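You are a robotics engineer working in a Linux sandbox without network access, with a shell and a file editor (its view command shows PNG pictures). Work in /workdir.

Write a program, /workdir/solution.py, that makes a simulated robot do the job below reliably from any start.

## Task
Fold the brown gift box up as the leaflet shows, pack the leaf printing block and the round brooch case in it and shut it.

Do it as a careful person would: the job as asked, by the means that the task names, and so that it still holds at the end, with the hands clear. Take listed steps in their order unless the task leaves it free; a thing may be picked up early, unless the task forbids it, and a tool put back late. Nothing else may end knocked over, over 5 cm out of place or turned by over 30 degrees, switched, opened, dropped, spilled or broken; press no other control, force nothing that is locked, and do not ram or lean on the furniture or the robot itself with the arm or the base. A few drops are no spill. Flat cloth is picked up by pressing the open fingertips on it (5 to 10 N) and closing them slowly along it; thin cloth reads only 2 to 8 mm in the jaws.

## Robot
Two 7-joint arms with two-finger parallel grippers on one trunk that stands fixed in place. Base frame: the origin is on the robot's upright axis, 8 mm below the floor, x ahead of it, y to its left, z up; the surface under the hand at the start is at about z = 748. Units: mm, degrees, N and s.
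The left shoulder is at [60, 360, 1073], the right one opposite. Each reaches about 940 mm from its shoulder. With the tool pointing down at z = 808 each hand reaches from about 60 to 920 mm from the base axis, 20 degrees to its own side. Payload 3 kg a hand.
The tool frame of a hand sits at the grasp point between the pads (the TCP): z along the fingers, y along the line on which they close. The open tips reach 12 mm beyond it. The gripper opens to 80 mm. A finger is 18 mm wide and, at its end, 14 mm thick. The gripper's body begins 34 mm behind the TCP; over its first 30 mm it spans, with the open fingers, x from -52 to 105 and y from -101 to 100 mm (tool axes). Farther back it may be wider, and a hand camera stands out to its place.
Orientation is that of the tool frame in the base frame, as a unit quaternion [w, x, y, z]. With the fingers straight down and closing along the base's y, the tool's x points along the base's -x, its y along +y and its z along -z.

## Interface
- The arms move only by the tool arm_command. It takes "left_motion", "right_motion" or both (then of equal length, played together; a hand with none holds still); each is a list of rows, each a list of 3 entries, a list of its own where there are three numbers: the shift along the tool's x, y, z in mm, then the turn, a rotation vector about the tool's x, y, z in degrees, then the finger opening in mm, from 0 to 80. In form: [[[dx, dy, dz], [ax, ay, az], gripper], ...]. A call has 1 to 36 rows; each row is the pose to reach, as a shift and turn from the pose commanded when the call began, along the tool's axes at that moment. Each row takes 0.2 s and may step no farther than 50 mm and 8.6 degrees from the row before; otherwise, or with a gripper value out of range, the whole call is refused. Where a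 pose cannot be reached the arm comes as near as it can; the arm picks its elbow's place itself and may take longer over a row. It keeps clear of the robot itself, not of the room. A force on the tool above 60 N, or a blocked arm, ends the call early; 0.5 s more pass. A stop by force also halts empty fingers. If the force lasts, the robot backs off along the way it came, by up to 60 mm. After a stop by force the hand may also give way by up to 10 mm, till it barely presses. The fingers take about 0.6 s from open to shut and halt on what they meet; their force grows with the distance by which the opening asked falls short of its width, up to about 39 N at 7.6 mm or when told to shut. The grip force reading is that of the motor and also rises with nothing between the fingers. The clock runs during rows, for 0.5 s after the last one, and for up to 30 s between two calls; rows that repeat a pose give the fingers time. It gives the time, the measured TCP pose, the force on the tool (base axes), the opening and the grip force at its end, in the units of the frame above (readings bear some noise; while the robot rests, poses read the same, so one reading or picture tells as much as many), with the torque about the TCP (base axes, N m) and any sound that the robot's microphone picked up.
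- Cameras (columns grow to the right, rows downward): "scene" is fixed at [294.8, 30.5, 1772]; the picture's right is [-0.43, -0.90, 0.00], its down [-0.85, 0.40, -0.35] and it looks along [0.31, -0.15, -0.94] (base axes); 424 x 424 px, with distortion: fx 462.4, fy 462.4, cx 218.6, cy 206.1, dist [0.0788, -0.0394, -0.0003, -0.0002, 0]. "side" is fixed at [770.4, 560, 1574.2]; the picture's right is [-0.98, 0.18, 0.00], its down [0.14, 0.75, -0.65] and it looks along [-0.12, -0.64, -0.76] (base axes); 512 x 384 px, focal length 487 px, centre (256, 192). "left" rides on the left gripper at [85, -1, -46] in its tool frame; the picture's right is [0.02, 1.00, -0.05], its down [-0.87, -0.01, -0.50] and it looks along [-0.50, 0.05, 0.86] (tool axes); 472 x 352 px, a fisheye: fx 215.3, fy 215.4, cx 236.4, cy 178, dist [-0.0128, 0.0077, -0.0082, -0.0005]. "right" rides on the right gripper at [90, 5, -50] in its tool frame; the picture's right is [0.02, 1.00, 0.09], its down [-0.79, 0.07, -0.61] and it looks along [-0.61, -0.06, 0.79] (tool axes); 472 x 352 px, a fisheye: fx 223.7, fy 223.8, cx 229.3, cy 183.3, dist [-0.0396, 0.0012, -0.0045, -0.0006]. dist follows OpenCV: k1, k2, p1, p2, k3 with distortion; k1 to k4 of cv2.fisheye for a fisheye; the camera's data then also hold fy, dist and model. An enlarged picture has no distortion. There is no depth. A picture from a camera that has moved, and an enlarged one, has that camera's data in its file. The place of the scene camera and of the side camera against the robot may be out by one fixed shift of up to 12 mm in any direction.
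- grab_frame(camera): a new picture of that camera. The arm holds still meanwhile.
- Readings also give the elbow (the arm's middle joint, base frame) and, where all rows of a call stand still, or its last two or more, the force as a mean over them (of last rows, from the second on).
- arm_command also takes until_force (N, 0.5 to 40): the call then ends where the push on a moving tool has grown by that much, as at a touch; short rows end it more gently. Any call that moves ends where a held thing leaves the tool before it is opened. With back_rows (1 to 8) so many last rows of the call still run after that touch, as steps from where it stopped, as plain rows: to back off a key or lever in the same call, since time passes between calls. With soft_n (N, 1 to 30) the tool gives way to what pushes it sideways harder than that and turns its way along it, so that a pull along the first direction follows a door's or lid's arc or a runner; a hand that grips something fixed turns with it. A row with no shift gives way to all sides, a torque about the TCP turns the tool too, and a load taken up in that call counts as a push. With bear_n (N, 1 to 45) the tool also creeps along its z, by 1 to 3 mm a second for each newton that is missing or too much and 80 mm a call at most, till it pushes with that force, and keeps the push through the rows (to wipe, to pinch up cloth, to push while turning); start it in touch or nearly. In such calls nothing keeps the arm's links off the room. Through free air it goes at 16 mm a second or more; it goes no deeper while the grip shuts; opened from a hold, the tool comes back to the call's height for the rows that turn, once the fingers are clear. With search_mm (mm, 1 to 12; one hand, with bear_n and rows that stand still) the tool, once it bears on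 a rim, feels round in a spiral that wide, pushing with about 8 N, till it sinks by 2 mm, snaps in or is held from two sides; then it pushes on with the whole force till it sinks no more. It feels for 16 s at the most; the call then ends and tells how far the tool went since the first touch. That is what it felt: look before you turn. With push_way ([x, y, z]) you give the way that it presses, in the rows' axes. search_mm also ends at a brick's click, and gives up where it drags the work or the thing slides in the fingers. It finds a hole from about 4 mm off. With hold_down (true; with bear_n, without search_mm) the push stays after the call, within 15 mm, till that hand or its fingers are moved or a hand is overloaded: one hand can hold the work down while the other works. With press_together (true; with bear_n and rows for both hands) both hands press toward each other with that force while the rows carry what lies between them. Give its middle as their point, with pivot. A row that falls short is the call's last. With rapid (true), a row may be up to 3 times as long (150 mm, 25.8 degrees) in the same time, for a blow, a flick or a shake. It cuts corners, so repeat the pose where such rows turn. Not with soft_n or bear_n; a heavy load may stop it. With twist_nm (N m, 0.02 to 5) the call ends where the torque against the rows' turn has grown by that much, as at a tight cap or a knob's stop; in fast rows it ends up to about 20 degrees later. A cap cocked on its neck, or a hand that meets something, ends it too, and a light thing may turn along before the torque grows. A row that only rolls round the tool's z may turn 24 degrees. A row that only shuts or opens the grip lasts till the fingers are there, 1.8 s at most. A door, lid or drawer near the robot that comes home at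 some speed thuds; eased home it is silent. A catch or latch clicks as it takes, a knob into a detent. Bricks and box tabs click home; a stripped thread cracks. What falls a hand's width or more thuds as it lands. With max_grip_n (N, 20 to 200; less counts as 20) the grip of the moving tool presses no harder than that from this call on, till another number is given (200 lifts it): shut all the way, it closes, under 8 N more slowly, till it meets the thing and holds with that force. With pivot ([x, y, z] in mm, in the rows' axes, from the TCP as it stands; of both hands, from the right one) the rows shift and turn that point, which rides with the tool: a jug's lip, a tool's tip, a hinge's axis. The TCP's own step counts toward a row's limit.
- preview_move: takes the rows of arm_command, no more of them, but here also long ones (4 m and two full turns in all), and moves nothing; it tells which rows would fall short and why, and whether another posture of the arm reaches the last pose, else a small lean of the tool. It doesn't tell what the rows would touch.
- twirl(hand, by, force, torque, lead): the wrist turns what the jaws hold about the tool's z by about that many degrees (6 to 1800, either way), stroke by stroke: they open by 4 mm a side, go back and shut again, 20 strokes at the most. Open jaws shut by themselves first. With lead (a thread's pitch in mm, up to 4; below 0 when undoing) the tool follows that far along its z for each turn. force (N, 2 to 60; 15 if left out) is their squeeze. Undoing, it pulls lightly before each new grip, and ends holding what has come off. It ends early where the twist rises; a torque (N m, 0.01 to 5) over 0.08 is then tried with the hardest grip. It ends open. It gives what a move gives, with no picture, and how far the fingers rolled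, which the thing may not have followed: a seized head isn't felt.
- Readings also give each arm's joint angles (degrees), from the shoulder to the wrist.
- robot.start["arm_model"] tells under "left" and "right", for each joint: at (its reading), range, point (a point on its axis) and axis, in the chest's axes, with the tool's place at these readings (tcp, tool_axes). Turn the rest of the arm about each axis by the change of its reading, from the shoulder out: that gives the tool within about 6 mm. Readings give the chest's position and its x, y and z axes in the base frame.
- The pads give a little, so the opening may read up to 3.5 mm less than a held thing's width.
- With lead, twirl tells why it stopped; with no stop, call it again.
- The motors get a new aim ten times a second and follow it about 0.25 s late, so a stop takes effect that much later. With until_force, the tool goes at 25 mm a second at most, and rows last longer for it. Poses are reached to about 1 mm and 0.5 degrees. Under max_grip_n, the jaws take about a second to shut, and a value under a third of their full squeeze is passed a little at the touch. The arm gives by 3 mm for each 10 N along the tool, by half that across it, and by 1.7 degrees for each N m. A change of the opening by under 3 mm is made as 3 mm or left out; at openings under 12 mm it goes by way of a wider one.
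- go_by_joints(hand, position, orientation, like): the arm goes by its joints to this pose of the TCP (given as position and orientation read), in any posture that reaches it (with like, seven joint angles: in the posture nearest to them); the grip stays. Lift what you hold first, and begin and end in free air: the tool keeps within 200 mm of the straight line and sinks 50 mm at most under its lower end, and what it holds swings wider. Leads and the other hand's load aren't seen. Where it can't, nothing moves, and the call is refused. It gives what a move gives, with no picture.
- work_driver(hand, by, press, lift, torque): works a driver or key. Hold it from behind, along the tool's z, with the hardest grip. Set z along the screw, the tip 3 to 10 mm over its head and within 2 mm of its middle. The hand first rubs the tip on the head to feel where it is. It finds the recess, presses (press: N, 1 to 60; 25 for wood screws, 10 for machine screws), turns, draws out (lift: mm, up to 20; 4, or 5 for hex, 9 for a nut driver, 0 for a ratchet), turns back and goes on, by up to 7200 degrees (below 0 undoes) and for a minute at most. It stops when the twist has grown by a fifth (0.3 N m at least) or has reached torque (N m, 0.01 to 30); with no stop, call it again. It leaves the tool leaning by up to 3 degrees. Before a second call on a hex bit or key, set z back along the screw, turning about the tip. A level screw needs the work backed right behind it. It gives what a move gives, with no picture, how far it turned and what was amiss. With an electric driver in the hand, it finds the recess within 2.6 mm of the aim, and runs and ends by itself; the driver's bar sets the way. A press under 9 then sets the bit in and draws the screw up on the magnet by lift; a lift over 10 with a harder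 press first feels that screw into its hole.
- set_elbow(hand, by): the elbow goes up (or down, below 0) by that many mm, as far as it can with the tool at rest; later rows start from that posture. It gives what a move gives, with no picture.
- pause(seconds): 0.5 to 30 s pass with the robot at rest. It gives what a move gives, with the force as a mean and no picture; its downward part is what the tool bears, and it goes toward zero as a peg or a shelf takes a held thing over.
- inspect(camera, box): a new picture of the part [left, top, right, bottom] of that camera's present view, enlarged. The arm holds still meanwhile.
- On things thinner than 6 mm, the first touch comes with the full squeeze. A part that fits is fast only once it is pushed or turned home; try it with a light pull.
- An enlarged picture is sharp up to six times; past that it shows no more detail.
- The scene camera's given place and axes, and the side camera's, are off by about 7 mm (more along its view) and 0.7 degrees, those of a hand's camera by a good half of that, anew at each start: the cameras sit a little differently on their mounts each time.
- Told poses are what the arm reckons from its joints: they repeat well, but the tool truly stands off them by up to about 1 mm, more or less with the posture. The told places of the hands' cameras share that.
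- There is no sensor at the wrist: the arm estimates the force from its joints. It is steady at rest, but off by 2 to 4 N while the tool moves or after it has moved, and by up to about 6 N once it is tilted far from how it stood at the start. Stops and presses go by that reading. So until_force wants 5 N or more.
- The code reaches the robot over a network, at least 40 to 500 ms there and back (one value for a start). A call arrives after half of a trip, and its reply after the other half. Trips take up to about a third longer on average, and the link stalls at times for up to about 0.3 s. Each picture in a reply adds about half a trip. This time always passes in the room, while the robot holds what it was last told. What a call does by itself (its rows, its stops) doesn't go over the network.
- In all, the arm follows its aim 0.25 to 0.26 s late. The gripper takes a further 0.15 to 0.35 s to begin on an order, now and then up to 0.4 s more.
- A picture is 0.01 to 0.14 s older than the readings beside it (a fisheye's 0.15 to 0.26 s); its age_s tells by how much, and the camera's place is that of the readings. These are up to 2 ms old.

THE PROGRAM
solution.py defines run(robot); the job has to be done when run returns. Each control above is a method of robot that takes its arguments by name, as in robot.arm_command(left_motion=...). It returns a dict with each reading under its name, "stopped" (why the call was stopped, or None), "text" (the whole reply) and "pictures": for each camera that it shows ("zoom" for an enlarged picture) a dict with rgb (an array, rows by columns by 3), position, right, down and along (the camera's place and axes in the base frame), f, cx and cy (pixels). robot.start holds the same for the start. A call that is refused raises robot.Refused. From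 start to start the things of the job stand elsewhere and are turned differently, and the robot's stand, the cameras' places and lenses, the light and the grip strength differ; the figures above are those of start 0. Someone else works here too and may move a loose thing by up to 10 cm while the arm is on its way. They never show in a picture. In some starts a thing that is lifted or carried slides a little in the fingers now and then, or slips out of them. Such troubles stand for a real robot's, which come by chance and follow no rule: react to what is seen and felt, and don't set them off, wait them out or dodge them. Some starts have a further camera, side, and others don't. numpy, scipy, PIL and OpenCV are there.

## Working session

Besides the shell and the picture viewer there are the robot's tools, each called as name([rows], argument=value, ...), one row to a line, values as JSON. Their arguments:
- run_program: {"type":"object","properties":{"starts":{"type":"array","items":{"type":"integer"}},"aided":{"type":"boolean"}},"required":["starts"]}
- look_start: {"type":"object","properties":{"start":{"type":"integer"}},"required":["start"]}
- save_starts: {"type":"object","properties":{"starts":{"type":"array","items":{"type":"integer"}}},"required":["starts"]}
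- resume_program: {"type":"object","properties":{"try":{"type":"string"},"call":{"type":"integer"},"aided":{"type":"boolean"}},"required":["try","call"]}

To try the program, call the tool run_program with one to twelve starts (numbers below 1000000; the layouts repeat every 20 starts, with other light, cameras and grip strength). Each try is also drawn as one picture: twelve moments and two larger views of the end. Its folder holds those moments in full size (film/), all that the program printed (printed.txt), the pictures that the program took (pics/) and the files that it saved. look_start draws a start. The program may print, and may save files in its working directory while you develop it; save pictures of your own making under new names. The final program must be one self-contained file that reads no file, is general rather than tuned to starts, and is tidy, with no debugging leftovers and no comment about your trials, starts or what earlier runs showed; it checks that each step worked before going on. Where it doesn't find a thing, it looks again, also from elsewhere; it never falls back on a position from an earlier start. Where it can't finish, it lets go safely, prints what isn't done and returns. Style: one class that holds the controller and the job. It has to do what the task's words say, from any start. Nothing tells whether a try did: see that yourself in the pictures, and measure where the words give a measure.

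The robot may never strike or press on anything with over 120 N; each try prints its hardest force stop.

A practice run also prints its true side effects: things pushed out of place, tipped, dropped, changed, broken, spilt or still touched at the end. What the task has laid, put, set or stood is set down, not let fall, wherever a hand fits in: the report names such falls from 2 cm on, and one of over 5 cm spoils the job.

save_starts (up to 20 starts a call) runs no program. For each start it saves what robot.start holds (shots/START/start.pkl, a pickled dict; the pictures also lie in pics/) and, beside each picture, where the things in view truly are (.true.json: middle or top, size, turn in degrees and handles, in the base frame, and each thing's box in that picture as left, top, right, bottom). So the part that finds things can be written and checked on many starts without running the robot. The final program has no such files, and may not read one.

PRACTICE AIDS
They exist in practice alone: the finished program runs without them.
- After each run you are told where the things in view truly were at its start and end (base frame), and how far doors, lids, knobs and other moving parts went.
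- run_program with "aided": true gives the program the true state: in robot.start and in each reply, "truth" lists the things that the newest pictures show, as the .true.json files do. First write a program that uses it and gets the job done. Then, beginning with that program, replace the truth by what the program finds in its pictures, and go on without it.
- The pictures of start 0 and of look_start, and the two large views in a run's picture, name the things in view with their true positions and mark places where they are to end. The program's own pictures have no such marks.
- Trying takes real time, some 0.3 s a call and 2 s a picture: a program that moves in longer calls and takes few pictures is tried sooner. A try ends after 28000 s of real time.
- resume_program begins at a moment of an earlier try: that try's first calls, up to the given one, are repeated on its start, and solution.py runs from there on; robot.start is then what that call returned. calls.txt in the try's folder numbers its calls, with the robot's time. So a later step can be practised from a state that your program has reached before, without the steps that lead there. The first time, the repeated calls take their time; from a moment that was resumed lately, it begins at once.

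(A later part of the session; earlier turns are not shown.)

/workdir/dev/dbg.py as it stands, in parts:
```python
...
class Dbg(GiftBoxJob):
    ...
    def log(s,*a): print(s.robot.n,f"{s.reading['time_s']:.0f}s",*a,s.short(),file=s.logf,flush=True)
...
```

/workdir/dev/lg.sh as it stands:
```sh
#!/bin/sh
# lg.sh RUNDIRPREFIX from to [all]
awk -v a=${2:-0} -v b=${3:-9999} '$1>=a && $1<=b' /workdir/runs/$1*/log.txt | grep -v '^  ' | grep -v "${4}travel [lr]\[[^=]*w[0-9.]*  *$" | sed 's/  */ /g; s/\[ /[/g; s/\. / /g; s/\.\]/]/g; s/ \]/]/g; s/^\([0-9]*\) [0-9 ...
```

run_program(starts=[26,33,38,24,31,27], aided=true)

```text
start 26: the program ran to its end; ended at 540 s after 208 calls; force stops 0; side effects: gift box front is still touched; gift box inner is still touched; gift box back is still touched; picture: runs/052_start26/film.png
truly, at the start (base frame, mm): brown gift box middle [711.0, -271.0, 732.0], turned 140.0 degrees; leaf printing block middle [716.0, 124.0, 750.0], turned 177.0 degrees; brown gift box inside top [710.0, -272.0, 733.0], turned 140.0 degrees; round brooch case middle [665.0, 235.0, 751.0], turned -112.0 degrees; goods board middle [694.0, 171.0, 736.0], turned -145.0 degrees; brown gift box right back ear middle [565.0, -287.0, 732.0], turned to 0.0 degrees (shut 90.0, open 0.0); brown gift box right lid wing middle [506.0, -373.0, 732.0], turned to 0.0 degrees (shut 90.0, open 0.0); brown gift box back wall middle [642.0, -352.0, 732.0], turned to -0.0 degrees (shut 90.0, open 0.0); brown gift box lid middle [577.0, -429.0, 732.0], turned to 0.0 degrees (shut 90.0, open 0.0); brown gift box left lid wing middle [645.0, -490.0, 732.0], turned to 0.0 degrees (shut 90.0, open 0.0); brown gift box right side middle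 [633.0, -206.0, 732.0], turned to -0.0 degrees (shut 90.0, open 0.0); brown gift box lid flap middle [515.0, -503.0, 732.0], turned to 0.0 degrees (shut 90.0, open 0.0); brown gift box left back ear middle [720.0, -417.0, 732.0], turned to 0.0 degrees (shut 90.0, open 0.0); brown gift box left side middle [788.0, -336.0, 732.0], turned to -0.0 degrees (shut 90.0, open 0.0); brown gift box right front ear middle [703.0, -124.0, 732.0], turned to -0.0 degrees (shut 90.0, open 0.0); brown gift box front wall middle [779.0, -190.0, 732.0], turned to -0.0 degrees (shut 90.0, open 0.0)
truly, at the end (base frame, mm): brown gift box middle [611.0, -174.0, 732.0], turned -164.0 degrees; leaf printing block middle [716.0, 124.0, 750.0], turned 177.0 degrees; brown gift box inside top [612.0, -176.0, 733.0], turned -164.0 degrees; round brooch case middle [665.0, 235.0, 751.0], turned -112.0 degrees; brown gift box inner wall middle [593.0, -109.0, 758.0], turned to 69.2 degrees (shut 90.0, open 0.0); brown gift box front wall middle [589.0, -95.0, 756.0], turned to 89.2 degrees (shut 90.0, open 0.0); brown gift box back wall middle [641.0, -276.0, 732.0], turned to -0.0 degrees (shut 90.0, open 0.0); brown gift box wall top middle [590.0, -98.0, 781.0], turned to 91.5 degrees (shut 90.0, open 0.0); brown gift box right front ear middle [544.0, -112.0, 756.0], turned to 89.6 degrees (shut 90.0, open 0.0); brown gift box left front ear middle [635.0, -85.0, 756.0], turned to 89.6 degrees (shut 90.0, open 0.0); brown gift box right back ear middle [586.0, -265.0, 756.0], turned to 85.5 degrees (shut 90.0, open 0.0); brown gift box left back ear middle [681.0, -238.0, 756.0], turned to 84.8 degrees (shut 90.0, open 0.0); brown gift box lid middle [668.0, -373.0, 732.0], turned to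 0.3 degrees (shut 90.0, open 0.0); brown gift box right side middle [538.0, -195.0, 756.0], turned to 89.5 degrees (shut 90.0, open 0.0); brown gift box left side middle [685.0, -153.0, 756.0], turned to 89.5 degrees (shut 90.0, open 0.0); brown gift box right lid wing middle [582.0, -401.0, 732.0], turned to 0.2 degrees (shut 90.0, open 0.0)
truly, parts that move: brown gift box right back ear turns from 90 (shut) to 0 (open) degrees: 0 at the start, -22.2 to 150.6 on the way, 85.5 at the end; brown gift box right lid wing turns from 90 (shut) to 0 (open) degrees: 0 at the start, 0 to 0.2 on the way, 0.2 at the end; brown gift box back wall turns from 90 (shut) to 0 (open) degrees: -0 at the start, -0.6 to 7.2 on the way, -0 at the end; brown gift box lid turns from 90 (shut) to 0 (open) degrees: 0 at the start, 0 to 0.6 on the way, 0.3 at the end; brown gift box left lid wing turns from 90 (shut) to 0 (open) degrees: 0 at the start, 0 to 0.1 on the way, 0.1 at the end; brown gift box right side turns from 90 (shut) to 0 (open) degrees: -0 at the start, -0 to 145.7 on the way, 89.5 at the end; brown gift box lid flap turns from 90 (shut) to 0 (open) degrees: 0 at the start, 0 to 0.1 on the way, 0 at the end; brown gift box left back ear turns from 90 (shut) to 0 (open) degrees: 0 at the start, -25.8 to 149.2 on the way, 84.8 at the end
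EXC 208 RuntimeError('the inner wall has not come down over the ears')

start 33: the program ran to its end; ended at 486 s after 182 calls; force stops 0; side effects: gift box front is still touched; gift box inner is still touched; gift box back is still touched; picture: runs/052_start33/film.png
truly, at the start (base frame, mm): brown gift box middle [371.0, -324.0, 733.0], turned -179.0 degrees; leaf printing block middle [357.0, 49.0, 752.0], turned 138.0 degrees; brown gift box inside top [371.0, -326.0, 734.0], turned -179.0 degrees; round brooch case middle [401.0, 109.0, 752.0], turned 23.0 degrees; goods board middle [370.0, 67.0, 737.0], turned 163.0 degrees; brown gift box left back ear middle [474.0, -428.0, 733.0], turned to 0.0 degrees (shut 90.0, open 0.0); brown gift box back wall middle [374.0, -430.0, 733.0], turned to -0.0 degrees (shut 90.0, open 0.0); brown gift box left lid wing middle [467.0, -533.0, 733.0], turned to 0.0 degrees (shut 90.0, open 0.0); brown gift box lid middle [376.0, -531.0, 733.0], turned to 0.0 degrees (shut 90.0, open 0.0); brown gift box left side middle [472.0, -322.0, 733.0], turned to -0.0 degrees (shut 90.0, open 0.0); brown gift box right back ear middle [273.0, -432.0, 733.0], turned to 0.0 degrees (shut 90.0, open 0.0); brown gift box right lid wing middle [285.0, -536.0, 733.0], turned to 0.0 degrees (shut 90.0, open 0.0); brown gift box lid flap middle [378.0, -628.0, 733.0], turned to 0.0 degrees (shut 90.0, open 0.0); brown gift box inner wall middle [368.0, -162.0, 733.0], turned to 0.0 degrees (shut 90.0, open 0.0); brown gift box right side middle [270.0, -326.0, 733.0], turned to -0.0 degrees (shut 90.0, open 0.0); brown gift box left front ear middle [470.0, -215.0, 733.0], turned to -0.0 degrees (shut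 90.0, open 0.0)
truly, at the end (base frame, mm): brown gift box middle [381.0, -323.0, 733.0], turned -172.0 degrees; leaf printing block middle [357.0, 49.0, 752.0], turned 138.0 degrees; brown gift box inside top [381.0, -325.0, 734.0], turned -172.0 degrees; round brooch case middle [401.0, 109.0, 752.0], turned 23.0 degrees; brown gift box inner wall middle [371.0, -257.0, 759.0], turned to 65.2 degrees (shut 90.0, open 0.0); brown gift box front wall middle [369.0, -242.0, 758.0], turned to 88.8 degrees (shut 90.0, open 0.0); brown gift box back wall middle [396.0, -428.0, 733.0], turned to -0.0 degrees (shut 90.0, open 0.0); brown gift box wall top middle [369.0, -245.0, 782.0], turned to 94.8 degrees (shut 90.0, open 0.0); brown gift box right front ear middle [323.0, -252.0, 758.0], turned to 89.5 degrees (shut 90.0, open 0.0); brown gift box left front ear middle [416.0, -239.0, 758.0], turned to 89.5 degrees (shut 90.0, open 0.0); brown gift box right back ear middle [343.0, -410.0, 757.0], turned to 85.0 degrees (shut 90.0, open 0.0); brown gift box left back ear middle [441.0, -396.0, 757.0], turned to 85.4 degrees (shut 90.0, open 0.0); brown gift box lid middle [410.0, -528.0, 733.0], turned to 0.3 degrees (shut 90.0, open 0.0); brown gift box right side middle [305.0, -334.0, 758.0], turned to 89.8 degrees (shut 90.0, open 0.0); brown gift box left side middle [456.0, -312.0, 758.0], turned to 89.8 degrees (shut 90.0, open 0.0); brown gift box right lid wing middle [321.0, -544.0, 733.0], turned to 0.1 degrees (shut 90.0, open 0.0)
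truly, parts that move: brown gift box left back ear turns from 90 (shut) to 0 (open) degrees: 0 at the start, -18.5 to 151.1 on the way, 85.4 at the end; brown gift box back wall turns from 90 (shut) to 0 (open) degrees: -0 at the start, -0.6 to 5.6 on the way, -0 at the end; brown gift box left lid wing turns from 90 (shut) to 0 (open) degrees: 0 at the start, 0 to 0.1 on the way, 0.1 at the end; brown gift box lid turns from 90 (shut) to 0 (open) degrees: 0 at the start, 0 to 0.7 on the way, 0.3 at the end; brown gift box left side turns from 90 (shut) to 0 (open) degrees: -0 at the start, -0 to 144.3 on the way, 89.8 at the end; brown gift box right back ear turns from 90 (shut) to 0 (open) degrees: 0 at the start, -24.8 to 148.1 on the way, 85 at the end; brown gift box right lid wing turns from 90 (shut) to 0 (open) degrees: 0 at the start, 0 to 0.1 on the way, 0.1 at the end; brown gift box lid flap turns from 90 (shut) to 0 (open) degrees: 0 at the start, 0 to 0 on the way, 0 at the end
EXC 182 RuntimeError('the inner wall has not come down over the ears')

start 38: the program ran to its end; ended at 491 s after 166 calls; force stops 0; side effects: gift box front is still touched; gift box inner is still touched; gift box back is still touched; picture: runs/052_start38/film.png
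truly, at the start (base frame, mm): brown gift box middle [593.0, -155.0, 733.0], turned -178.0 degrees; leaf printing block middle [713.0, 195.0, 751.0], turned 73.0 degrees; brown gift box inside top [593.0, -157.0, 734.0], turned -178.0 degrees; round brooch case middle [773.0, 166.0, 752.0], turned -158.0 degrees; brown gift box right back ear middle [495.0, -264.0, 733.0], turned to 0.0 degrees (shut 90.0, open 0.0); brown gift box right side middle [491.0, -158.0, 733.0], turned to -0.0 degrees (shut 90.0, open 0.0); brown gift box back wall middle [596.0, -262.0, 733.0], turned to -0.0 degrees (shut 90.0, open 0.0); brown gift box right lid wing middle [508.0, -368.0, 733.0], turned to 0.0 degrees (shut 90.0, open 0.0); brown gift box lid middle [599.0, -363.0, 733.0], turned to 0.0 degrees (shut 90.0, open 0.0); brown gift box right front ear middle [489.0, -51.0, 733.0], turned to -0.0 degrees (shut 90.0, open 0.0); brown gift box left back ear middle [697.0, -258.0, 733.0], turned to 0.0 degrees (shut 90.0, open 0.0); brown gift box front wall middle [590.0, -49.0, 733.0], turned to -0.0 degrees (shut 90.0, open 0.0); brown gift box left side middle [694.0, -153.0, 733.0], turned to -0.0 degrees (shut 90.0, open 0.0); brown gift box left lid wing middle [689.0, -363.0, 733.0], turned to 0.0 degrees (shut 90.0, open 0.0); brown gift box lid flap middle [601.0, -459.0, 733.0], turned to 0.0 degrees (shut 90.0, open 0.0); brown gift box wall top middle [589.0, -21.0, 733.0], turned to -0.0 degrees (shut 90.0, open 0.0)
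truly, at the end (base frame, mm): brown gift box middle [598.0, -159.0, 733.0], turned -178.0 degrees; leaf printing block middle [713.0, 195.0, 751.0], turned 73.0 degrees; brown gift box inside top [598.0, -161.0, 734.0], turned -178.0 degrees; round brooch case middle [773.0, 166.0, 752.0], turned -158.0 degrees; brown gift box wall top middle [595.0, -81.0, 782.0], turned to 89.0 degrees (shut 90.0, open 0.0); brown gift box inner wall middle [596.0, -92.0, 759.0], turned to 71.9 degrees (shut 90.0, open 0.0); brown gift box front wall middle [595.0, -77.0, 757.0], turned to 89.9 degrees (shut 90.0, open 0.0); brown gift box back wall middle [602.0, -265.0, 733.0], turned to -0.0 degrees (shut 90.0, open 0.0); brown gift box right front ear middle [548.0, -82.0, 758.0], turned to 89.6 degrees (shut 90.0, open 0.0); brown gift box left front ear middle [643.0, -79.0, 758.0], turned to 89.6 degrees (shut 90.0, open 0.0); brown gift box left back ear middle [650.0, -237.0, 758.0], turned to 85.9 degrees (shut 90.0, open 0.0); brown gift box right back ear middle [552.0, -241.0, 758.0], turned to 85.3 degrees (shut 90.0, open 0.0); brown gift box lid middle [606.0, -366.0, 733.0], turned to 0.2 degrees (shut 90.0, open 0.0); brown gift box right side middle [521.0, -162.0, 757.0], turned to 89.2 degrees (shut 90.0, open 0.0); brown gift box left side middle [675.0, -156.0, 757.0], turned to 89.2 degrees (shut 90.0, open 0.0); brown gift box left lid wing middle [697.0, -366.0, 733.0], turned to 0.1 degrees (shut 90.0, open 0.0)
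truly, parts that move: brown gift box right back ear turns from 90 (shut) to 0 (open) degrees: 0 at the start, -17.5 to 151 on the way, 85.3 at the end; brown gift box right side turns from 90 (shut) to 0 (open) degrees: -0 at the start, -0 to 143.9 on the way, 89.2 at the end; brown gift box back wall turns from 90 (shut) to 0 (open) degrees: -0 at the start, -1.2 to 2 on the way, -0 at the end; brown gift box right lid wing turns from 90 (shut) to 0 (open) degrees: 0 at the start, 0 to 0.1 on the way, 0.1 at the end; brown gift box lid turns from 90 (shut) to 0 (open) degrees: 0 at the start, 0 to 1.1 on the way, 0.2 at the end; brown gift box right front ear turns from 90 (shut) to 0 (open) degrees: -0 at the start, -17.2 to 149.9 on the way, 89.6 at the end; brown gift box left back ear turns from 90 (shut) to 0 (open) degrees: 0 at the start, -24.9 to 149.7 on the way, 85.9 at the end; brown gift box front wall turns from 90 (shut) to 0 (open) degrees: -0 at the start, -1.4 to 90.7 on the way, 89.9 at the end
EXC 166 RuntimeError('the inner wall has not come down over the ears')

start 24: the program ran to its end; ended at 524 s after 196 calls; force stops 0; side effects: gift box front is still touched; gift box inner is still touched; gift box back is still touched; picture: runs/052_start24/film.png
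truly, at the start (base frame, mm): brown gift box middle [436.0, -230.0, 736.0], turned -172.0 degrees; leaf printing block middle [464.0, 168.0, 755.0], turned -127.0 degrees; brown gift box inside top [436.0, -232.0, 737.0], turned -172.0 degrees; round brooch case middle [418.0, 233.0, 755.0], turned 129.0 degrees; gift box leaflet middle [773.0, -202.0, 867.0], turned -98.0 degrees; brown gift box left side middle [536.0, -216.0, 736.0], turned to -0.0 degrees (shut 90.0, open 0.0); brown gift box left back ear middle [551.0, -320.0, 736.0], turned to 0.0 degrees (shut 90.0, open 0.0); goods board middle [431.0, 209.0, 741.0], turned -151.0 degrees; brown gift box left front ear middle [520.0, -109.0, 736.0], turned to -0.0 degrees (shut 90.0, open 0.0); brown gift box back wall middle [451.0, -336.0, 736.0], turned to -0.0 degrees (shut 90.0, open 0.0); brown gift box left lid wing middle [556.0, -425.0, 736.0], turned to 0.0 degrees (shut 90.0, open 0.0); brown gift box front wall middle [420.0, -125.0, 736.0], turned to -0.0 degrees (shut 90.0, open 0.0); brown gift box wall top middle [416.0, -98.0, 736.0], turned to -0.0 degrees (shut 90.0, open 0.0); brown gift box lid middle [466.0, -435.0, 736.0], turned to 0.0 degrees (shut 90.0, open 0.0); brown gift box right side middle [336.0, -245.0, 736.0], turned to -0.0 degrees (shut 90.0, open 0.0); brown gift box inner wall middle [412.0, -70.0, 736.0], turned to 0.0 degrees (shut 90.0, open 0.0)
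truly, at the end (base frame, mm): brown gift box middle [472.0, -170.0, 736.0], turned 178.0 degrees; leaf printing block middle [464.0, 168.0, 755.0], turned -127.0 degrees; brown gift box inside top [472.0, -172.0, 737.0], turned 178.0 degrees; round brooch case middle [418.0, 233.0, 755.0], turned 129.0 degrees; brown gift box inner wall middle [474.0, -103.0, 762.0], turned to 65.8 degrees (shut 90.0, open 0.0); brown gift box front wall middle [475.0, -88.0, 761.0], turned to 88.8 degrees (shut 90.0, open 0.0); brown gift box back wall middle [468.0, -276.0, 736.0], turned to -0.0 degrees (shut 90.0, open 0.0); brown gift box wall top middle [475.0, -91.0, 785.0], turned to 94.3 degrees (shut 90.0, open 0.0); brown gift box left front ear middle [522.0, -93.0, 761.0], turned to 89.5 degrees (shut 90.0, open 0.0); brown gift box right front ear middle [427.0, -90.0, 761.0], turned to 89.5 degrees (shut 90.0, open 0.0); brown gift box right back ear middle [420.0, -249.0, 761.0], turned to 84.8 degrees (shut 90.0, open 0.0); brown gift box left back ear middle [518.0, -252.0, 761.0], turned to 85.7 degrees (shut 90.0, open 0.0); brown gift box lid middle [465.0, -377.0, 736.0], turned to 0.3 degrees (shut 90.0, open 0.0); brown gift box left side middle [548.0, -173.0, 761.0], turned to 89.9 degrees (shut 90.0, open 0.0); brown gift box right side middle [395.0, -167.0, 761.0], turned to 89.9 degrees (shut 90.0, open 0.0); brown gift box right lid wing middle [374.0, -377.0, 736.0], turned to 0.2 degrees (shut 90.0, open 0.0)
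truly, parts that move: brown gift box left side turns from 90 (shut) to 0 (open) degrees: -0 at the start, -0 to 145.8 on the way, 89.9 at the end; brown gift box left back ear turns from 90 (shut) to 0 (open) degrees: 0 at the start, -22.4 to 151.3 on the way, 85.7 at the end; brown gift box left front ear turns from 90 (shut) to 0 (open) degrees: -0 at the start, -22.1 to 147 on the way, 89.5 at the end; brown gift box back wall turns from 90 (shut) to 0 (open) degrees: -0 at the start, -0.4 to 7.1 on the way, -0 at the end; brown gift box left lid wing turns from 90 (shut) to 0 (open) degrees: 0 at the start, 0 to 0.1 on the way, 0.1 at the end; brown gift box front wall turns from 90 (shut) to 0 (open) degrees: -0 at the start, -1.6 to 90.6 on the way, 88.8 at the end; brown gift box wall top turns from 90 (shut) to 0 (open) degrees: -0 at the start, -0.2 to 97.8 on the way, 94.3 at the end; brown gift box lid turns from 90 (shut) to 0 (open) degrees: 0 at the start, 0 to 0.3 on the way, 0.3 at the end
EXC 196 RuntimeError('the inner wall has not come down over the ears')

start 31: the program ran to its end; ended at 495 s after 199 calls; force stops 0; side effects: gift box front is still touched; gift box inner is still touched; gift box back is still touched; picture: runs/052_start31/film.png
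truly, at the start (base frame, mm): brown gift box middle [377.0, -214.0, 747.0], turned -176.0 degrees; leaf printing block middle [413.0, 115.0, 766.0], turned 89.0 degrees; brown gift box inside top [377.0, -216.0, 748.0], turned -176.0 degrees; round brooch case middle [336.0, 96.0, 765.0], turned 123.0 degrees; brown gift box left back ear middle [485.0, -313.0, 747.0], turned to 0.0 degrees (shut 90.0, open 0.0); brown gift box left lid wing middle [482.0, -418.0, 747.0], turned to 0.0 degrees (shut 90.0, open 0.0); brown gift box back wall middle [384.0, -320.0, 747.0], turned to -0.0 degrees (shut 90.0, open 0.0); brown gift box lid middle [391.0, -421.0, 747.0], turned to 0.0 degrees (shut 90.0, open 0.0); brown gift box left side middle [478.0, -207.0, 747.0], turned to -0.0 degrees (shut 90.0, open 0.0); brown gift box lid flap middle [398.0, -517.0, 747.0], turned to 0.0 degrees (shut 90.0, open 0.0); brown gift box right lid wing middle [301.0, -430.0, 747.0], turned to 0.0 degrees (shut 90.0, open 0.0); gift box leaflet middle [820.0, -159.0, 878.0], turned -110.0 degrees; brown gift box right back ear middle [283.0, -326.0, 747.0], turned to 0.0 degrees (shut 90.0, open 0.0); goods board middle [388.0, 121.0, 751.0], turned -88.0 degrees; brown gift box right side middle [276.0, -221.0, 747.0], turned to -0.0 degrees (shut 90.0, open 0.0); brown gift box left front ear middle [470.0, -100.0, 747.0], turned to -0.0 degrees (shut 90.0, open 0.0)
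truly, at the end (base frame, mm): brown gift box middle [485.0, -201.0, 747.0], turned 179.0 degrees; leaf printing block middle [413.0, 115.0, 766.0], turned 89.0 degrees; brown gift box inside top [485.0, -203.0, 748.0], turned 179.0 degrees; round brooch case middle [336.0, 96.0, 765.0], turned 123.0 degrees; brown gift box inner wall middle [486.0, -136.0, 773.0], turned to 64.1 degrees (shut 90.0, open 0.0); brown gift box front wall middle [487.0, -120.0, 771.0], turned to 90.4 degrees (shut 90.0, open 0.0); brown gift box wall top middle [487.0, -124.0, 795.0], turned to 93.8 degrees (shut 90.0, open 0.0); brown gift box back wall middle [483.0, -308.0, 747.0], turned to -0.1 degrees (shut 90.0, open 0.0); brown gift box left front ear middle [534.0, -124.0, 771.0], turned to 90.0 degrees (shut 90.0, open 0.0); brown gift box right front ear middle [439.0, -122.0, 771.0], turned to 90.0 degrees (shut 90.0, open 0.0); brown gift box right back ear middle [434.0, -281.0, 771.0], turned to 85.2 degrees (shut 90.0, open 0.0); brown gift box left back ear middle [533.0, -283.0, 771.0], turned to 85.4 degrees (shut 90.0, open 0.0); brown gift box lid middle [481.0, -409.0, 747.0], turned to 0.4 degrees (shut 90.0, open 0.0); brown gift box left side middle [562.0, -203.0, 771.0], turned to 89.7 degrees (shut 90.0, open 0.0); brown gift box right side middle [408.0, -200.0, 771.0], turned to 89.7 degrees (shut 90.0, open 0.0); brown gift box right lid wing middle [390.0, -410.0, 747.0], turned to 0.1 degrees (shut 90.0, open 0.0)
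truly, parts that move: brown gift box left back ear turns from 90 (shut) to 0 (open) degrees: 0 at the start, -25.7 to 149.2 on the way, 85.4 at the end; brown gift box left lid wing turns from 90 (shut) to 0 (open) degrees: 0 at the start, 0 to 0.1 on the way, 0.1 at the end; brown gift box back wall turns from 90 (shut) to 0 (open) degrees: -0 at the start, -0.4 to 6.9 on the way, -0.1 at the end; brown gift box lid turns from 90 (shut) to 0 (open) degrees: 0 at the start, 0 to 0.4 on the way, 0.4 at the end; brown gift box left side turns from 90 (shut) to 0 (open) degrees: -0 at the start, -0 to 147 on the way, 89.7 at the end; brown gift box lid flap turns from 90 (shut) to 0 (open) degrees: 0 at the start, 0 to 0 on the way, 0 at the end; brown gift box right lid wing turns from 90 (shut) to 0 (open) degrees: 0 at the start, 0 to 0.1 on the way, 0.1 at the end; brown gift box right back ear turns from 90 (shut) to 0 (open) degrees: 0 at the start, -23.1 to 148.2 on the way, 85.2 at the end
EXC 199 RuntimeError('the inner wall has not come down over the ears')

start 27: the program ran to its end; ended at 511 s after 188 calls; force stops 0; side effects: gift box front is still touched; gift box inner is still touched; gift box back is still touched; picture: runs/052_start27/film.png
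truly, at the start (base frame, mm): brown gift box middle [420.0, -101.0, 745.0], turned -144.0 degrees; leaf printing block middle [483.0, 124.0, 765.0], turned -161.0 degrees; brown gift box inside top [421.0, -103.0, 747.0], turned -144.0 degrees; round brooch case middle [558.0, 225.0, 764.0], turned 123.0 degrees; goods board middle [528.0, 159.0, 750.0], turned 139.0 degrees; brown gift box left back ear middle [564.0, -128.0, 745.0], turned to 0.0 degrees (shut 90.0, open 0.0); brown gift box left lid wing middle [617.0, -219.0, 745.0], turned to 0.0 degrees (shut 90.0, open 0.0); brown gift box back wall middle [482.0, -188.0, 745.0], turned to -0.0 degrees (shut 90.0, open 0.0); brown gift box lid middle [541.0, -270.0, 745.0], turned to 0.0 degrees (shut 90.0, open 0.0); brown gift box left side middle [502.0, -42.0, 745.0], turned to -0.0 degrees (shut 90.0, open 0.0); brown gift box left front ear middle [440.0, 45.0, 745.0], turned to -0.0 degrees (shut 90.0, open 0.0); brown gift box right back ear middle [400.0, -246.0, 745.0], turned to 0.0 degrees (shut 90.0, open 0.0); brown gift box right lid wing middle [469.0, -325.0, 745.0], turned to 0.0 degrees (shut 90.0, open 0.0); gift box leaflet middle [850.0, -107.0, 876.0], turned -78.0 degrees; brown gift box lid flap middle [597.0, -348.0, 745.0], turned to 0.0 degrees (shut 90.0, open 0.0); brown gift box inner wall middle [326.0, 30.0, 745.0], turned to 0.0 degrees (shut 90.0, open 0.0)
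truly, at the end (base frame, mm): brown gift box middle [536.0, -229.0, 745.0], turned -176.0 degrees; leaf printing block middle [483.0, 124.0, 765.0], turned -161.0 degrees; brown gift box inside top [536.0, -230.0, 747.0], turned -176.0 degrees; round brooch case middle [558.0, 225.0, 764.0], turned 123.0 degrees; brown gift box inner wall middle [531.0, -161.0, 771.0], turned to 70.2 degrees (shut 90.0, open 0.0); brown gift box front wall middle [530.0, -147.0, 770.0], turned to 89.1 degrees (shut 90.0, open 0.0); brown gift box back wall middle [544.0, -334.0, 745.0], turned to -0.0 degrees (shut 90.0, open 0.0); brown gift box wall top middle [530.0, -150.0, 794.0], turned to 91.0 degrees (shut 90.0, open 0.0); brown gift box right front ear middle [482.0, -154.0, 770.0], turned to 89.6 degrees (shut 90.0, open 0.0); brown gift box left front ear middle [577.0, -147.0, 770.0], turned to 89.6 degrees (shut 90.0, open 0.0); brown gift box right back ear middle [492.0, -313.0, 770.0], turned to 85.0 degrees (shut 90.0, open 0.0); brown gift box left back ear middle [591.0, -305.0, 770.0], turned to 84.8 degrees (shut 90.0, open 0.0); brown gift box lid middle [551.0, -435.0, 745.0], turned to 0.3 degrees (shut 90.0, open 0.0); brown gift box right side middle [459.0, -234.0, 770.0], turned to 89.4 degrees (shut 90.0, open 0.0); brown gift box left side middle [612.0, -223.0, 770.0], turned to 89.4 degrees (shut 90.0, open 0.0); brown gift box right lid wing middle [461.0, -445.0, 746.0], turned to 0.1 degrees (shut 90.0, open 0.0)
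truly, parts that move: brown gift box left back ear turns from 90 (shut) to 0 (open) degrees: 0 at the start, -25.6 to 150.9 on the way, 84.8 at the end; brown gift box left lid wing turns from 90 (shut) to 0 (open) degrees: 0 at the start, 0 to 0.1 on the way, 0.1 at the end; brown gift box back wall turns from 90 (shut) to 0 (open) degrees: -0 at the start, -1 to 2.5 on the way, -0 at the end; brown gift box lid turns from 90 (shut) to 0 (open) degrees: 0 at the start, 0 to 0.9 on the way, 0.3 at the end; brown gift box left side turns from 90 (shut) to 0 (open) degrees: -0 at the start, -0 to 146.9 on the way, 89.4 at the end; brown gift box left front ear turns from 90 (shut) to 0 (open) degrees: -0 at the start, -25.2 to 150.1 on the way, 89.6 at the end; brown gift box right back ear turns from 90 (shut) to 0 (open) degrees: 0 at the start, -25.2 to 150.4 on the way, 85 at the end; brown gift box right lid wing turns from 90 (shut) to 0 (open) degrees: 0 at the start, 0 to 0.1 on the way, 0.1 at the end
EXC 188 RuntimeError('the inner wall has not come down over the ears')
```

```bash
cd /workdir; cat > dev/sm.sh <<'E'
#!/bin/sh
# sm.sh RUN : one-glance summary of each start
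for d in /workdir/runs/$1*; do echo "== ${d##*/} $(tail -1 $d/printed.txt | cut -c1-150)"; grep ' STEP' $d/log.txt | awk '{printf "%s:%s ", substr($4,1,12), $1}' | sed 's/[()"]//g'; echo; grep -o 'leant on something, up to [0-9]*\|GAP[-0-9]*\|LOW[-0-9]*\|LIM[0-9]\|out of reach\|held thing' $d/log.txt | sed 's/GAP\(1\|2\)[0-9]/GAP\1x/' | sort | uniq -c | tr -s ' ' | tr '\n' ';'; echo " lifts $(grep -c LAG $d/log.txt)"; done
E
chmod +x dev/sm.sh; dev/sm.sh 052
```

```text
== 052_start24 EXC 196 RuntimeError('the inner wall has not come down over the ears')
survey:0 feel_table:10 push_blank:13 calibrate_ca:32 fold_sides:52 fold_earsr:120 fold_earsl:136 fold_front:166 
 1 held thing; lifts 5
== 052_start26 EXC 208 RuntimeError('the inner wall has not come down over the ears')
survey:0 feel_table:10 push_blank:13 calibrate_ca:45 fold_sides:65 fold_earsr:133 fold_earsl:148 fold_front:178 
 1 held thing; lifts 5
== 052_start27 EXC 188 RuntimeError('the inner wall has not come down over the ears')
survey:0 feel_table:10 push_blank:13 calibrate_ca:39 fold_sides:59 fold_earsr:113 fold_earsl:128 fold_front:158 
 1 held thing; lifts 3
== 052_start31 EXC 199 RuntimeError('the inner wall has not come down over the ears')
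survey:0 feel_table:10 push_blank:13 calibrate_ca:49 fold_sides:69 fold_earsr:123 fold_earsl:139 fold_front:169 
 1 held thing; lifts 3
== 052_start33 EXC 182 RuntimeError('the inner wall has not come down over the ears')
survey:0 feel_table:10 push_blank:13 calibrate_ca:34 fold_sides:54 fold_earsr:107 fold_earsl:124 fold_front:153 
 2 GAP2x; 3 LIM4; 1 held thing; lifts 3
== 052_start38 EXC 166 RuntimeError('the inner wall has not come down over the ears')
survey:0 feel_table:10 push_blank:13 calibrate_ca:16 fold_sides:37 fold_earsr:93 fold_earsl:108 fold_front:137 
 lifts 3
```

```bash
cd /workdir && C=170 dev/lg.sh 052_start24 180 200; wc -l dev/src/*.py
```

```text
182 FIT [471 -171 -3] 1.00 22 err[-1.1 -1.2 -0.1 -0.8]
184 pinch_end l[0.2 120.2 51.3] F[0 1 -1] w60.2 fw=6 wt=13 iw=20 bw=7 err[-0.8 -0.2 -0.1 -0.8] tilt7
185 pinch_end l[0.4 145.7 31.6] F[-2 1 -2] w30.2 fw=3 wt=10 iw=17 bw=4 tilt4
186 grip l[-0.3 141.4 32.3] F[0 -12 -1] w2.9 fw=5 wt=20 iw=38 tilt3
187 fold_front l[0.4 83.3 87.3] F[-3 2 -2] w2.9 Ls=86 Lfe=89 Rfe=89 fw=81 wt=3 iw=0 bw=6 tilt6
188 wait l[0.6 82.9 86.9] F[-1 3 -1] w2.9 
189 fold_front l[0 115.9 76.7] F[-3 -2 -1] w2.9 Lfe=87 Rfe=88 fw=46 wt=11 iw=17
190 grip l[0.5 116.2 77.2] F[-2 0 -2] w41.9 wt=10 iw=12 bw=0 err[-0.9 -1.2 -0.1 -0.9] tilt0
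191 fold_front l[0.2 185.9 60.2] F[-1 1 -0] w41.9 
192 fold_front l[0.6 63.3 46] F[-3 2 2] w42 Lfe=94 Rfe=94 fw=91 wt=69 iw=30
193 fold_front l[0.6 71 25.3] F[0 0 -0] w24.4 WEAK3 row 12 (left hand): HELD Ls=90 Rs=90 Lfe=92 Rfe=92 wt=98 iw=52
194 fold_front l[0.5 70.5 22.6] F[-2 -4 2] w27.4 Lfe=91 Rfe=91
195 fold_front l[0.4 73.3 21] F[0 -1 6] w20.9 Lfe=90 Rfe=90 fw=89 wt=97 iw=62
196 fold_front l[0.4 73.6 21] F[-2 -4 7] w20.2 wt=94 iw=66
196 Traceback (most recent call last):
  189 dev/src/a_head.py
  201 dev/src/b_move.py
  213 dev/src/c_see.py
  191 dev/src/d_plan.py
  295 dev/src/e_fold.py
   95 dev/src/f_pack.py
 1184 total
```

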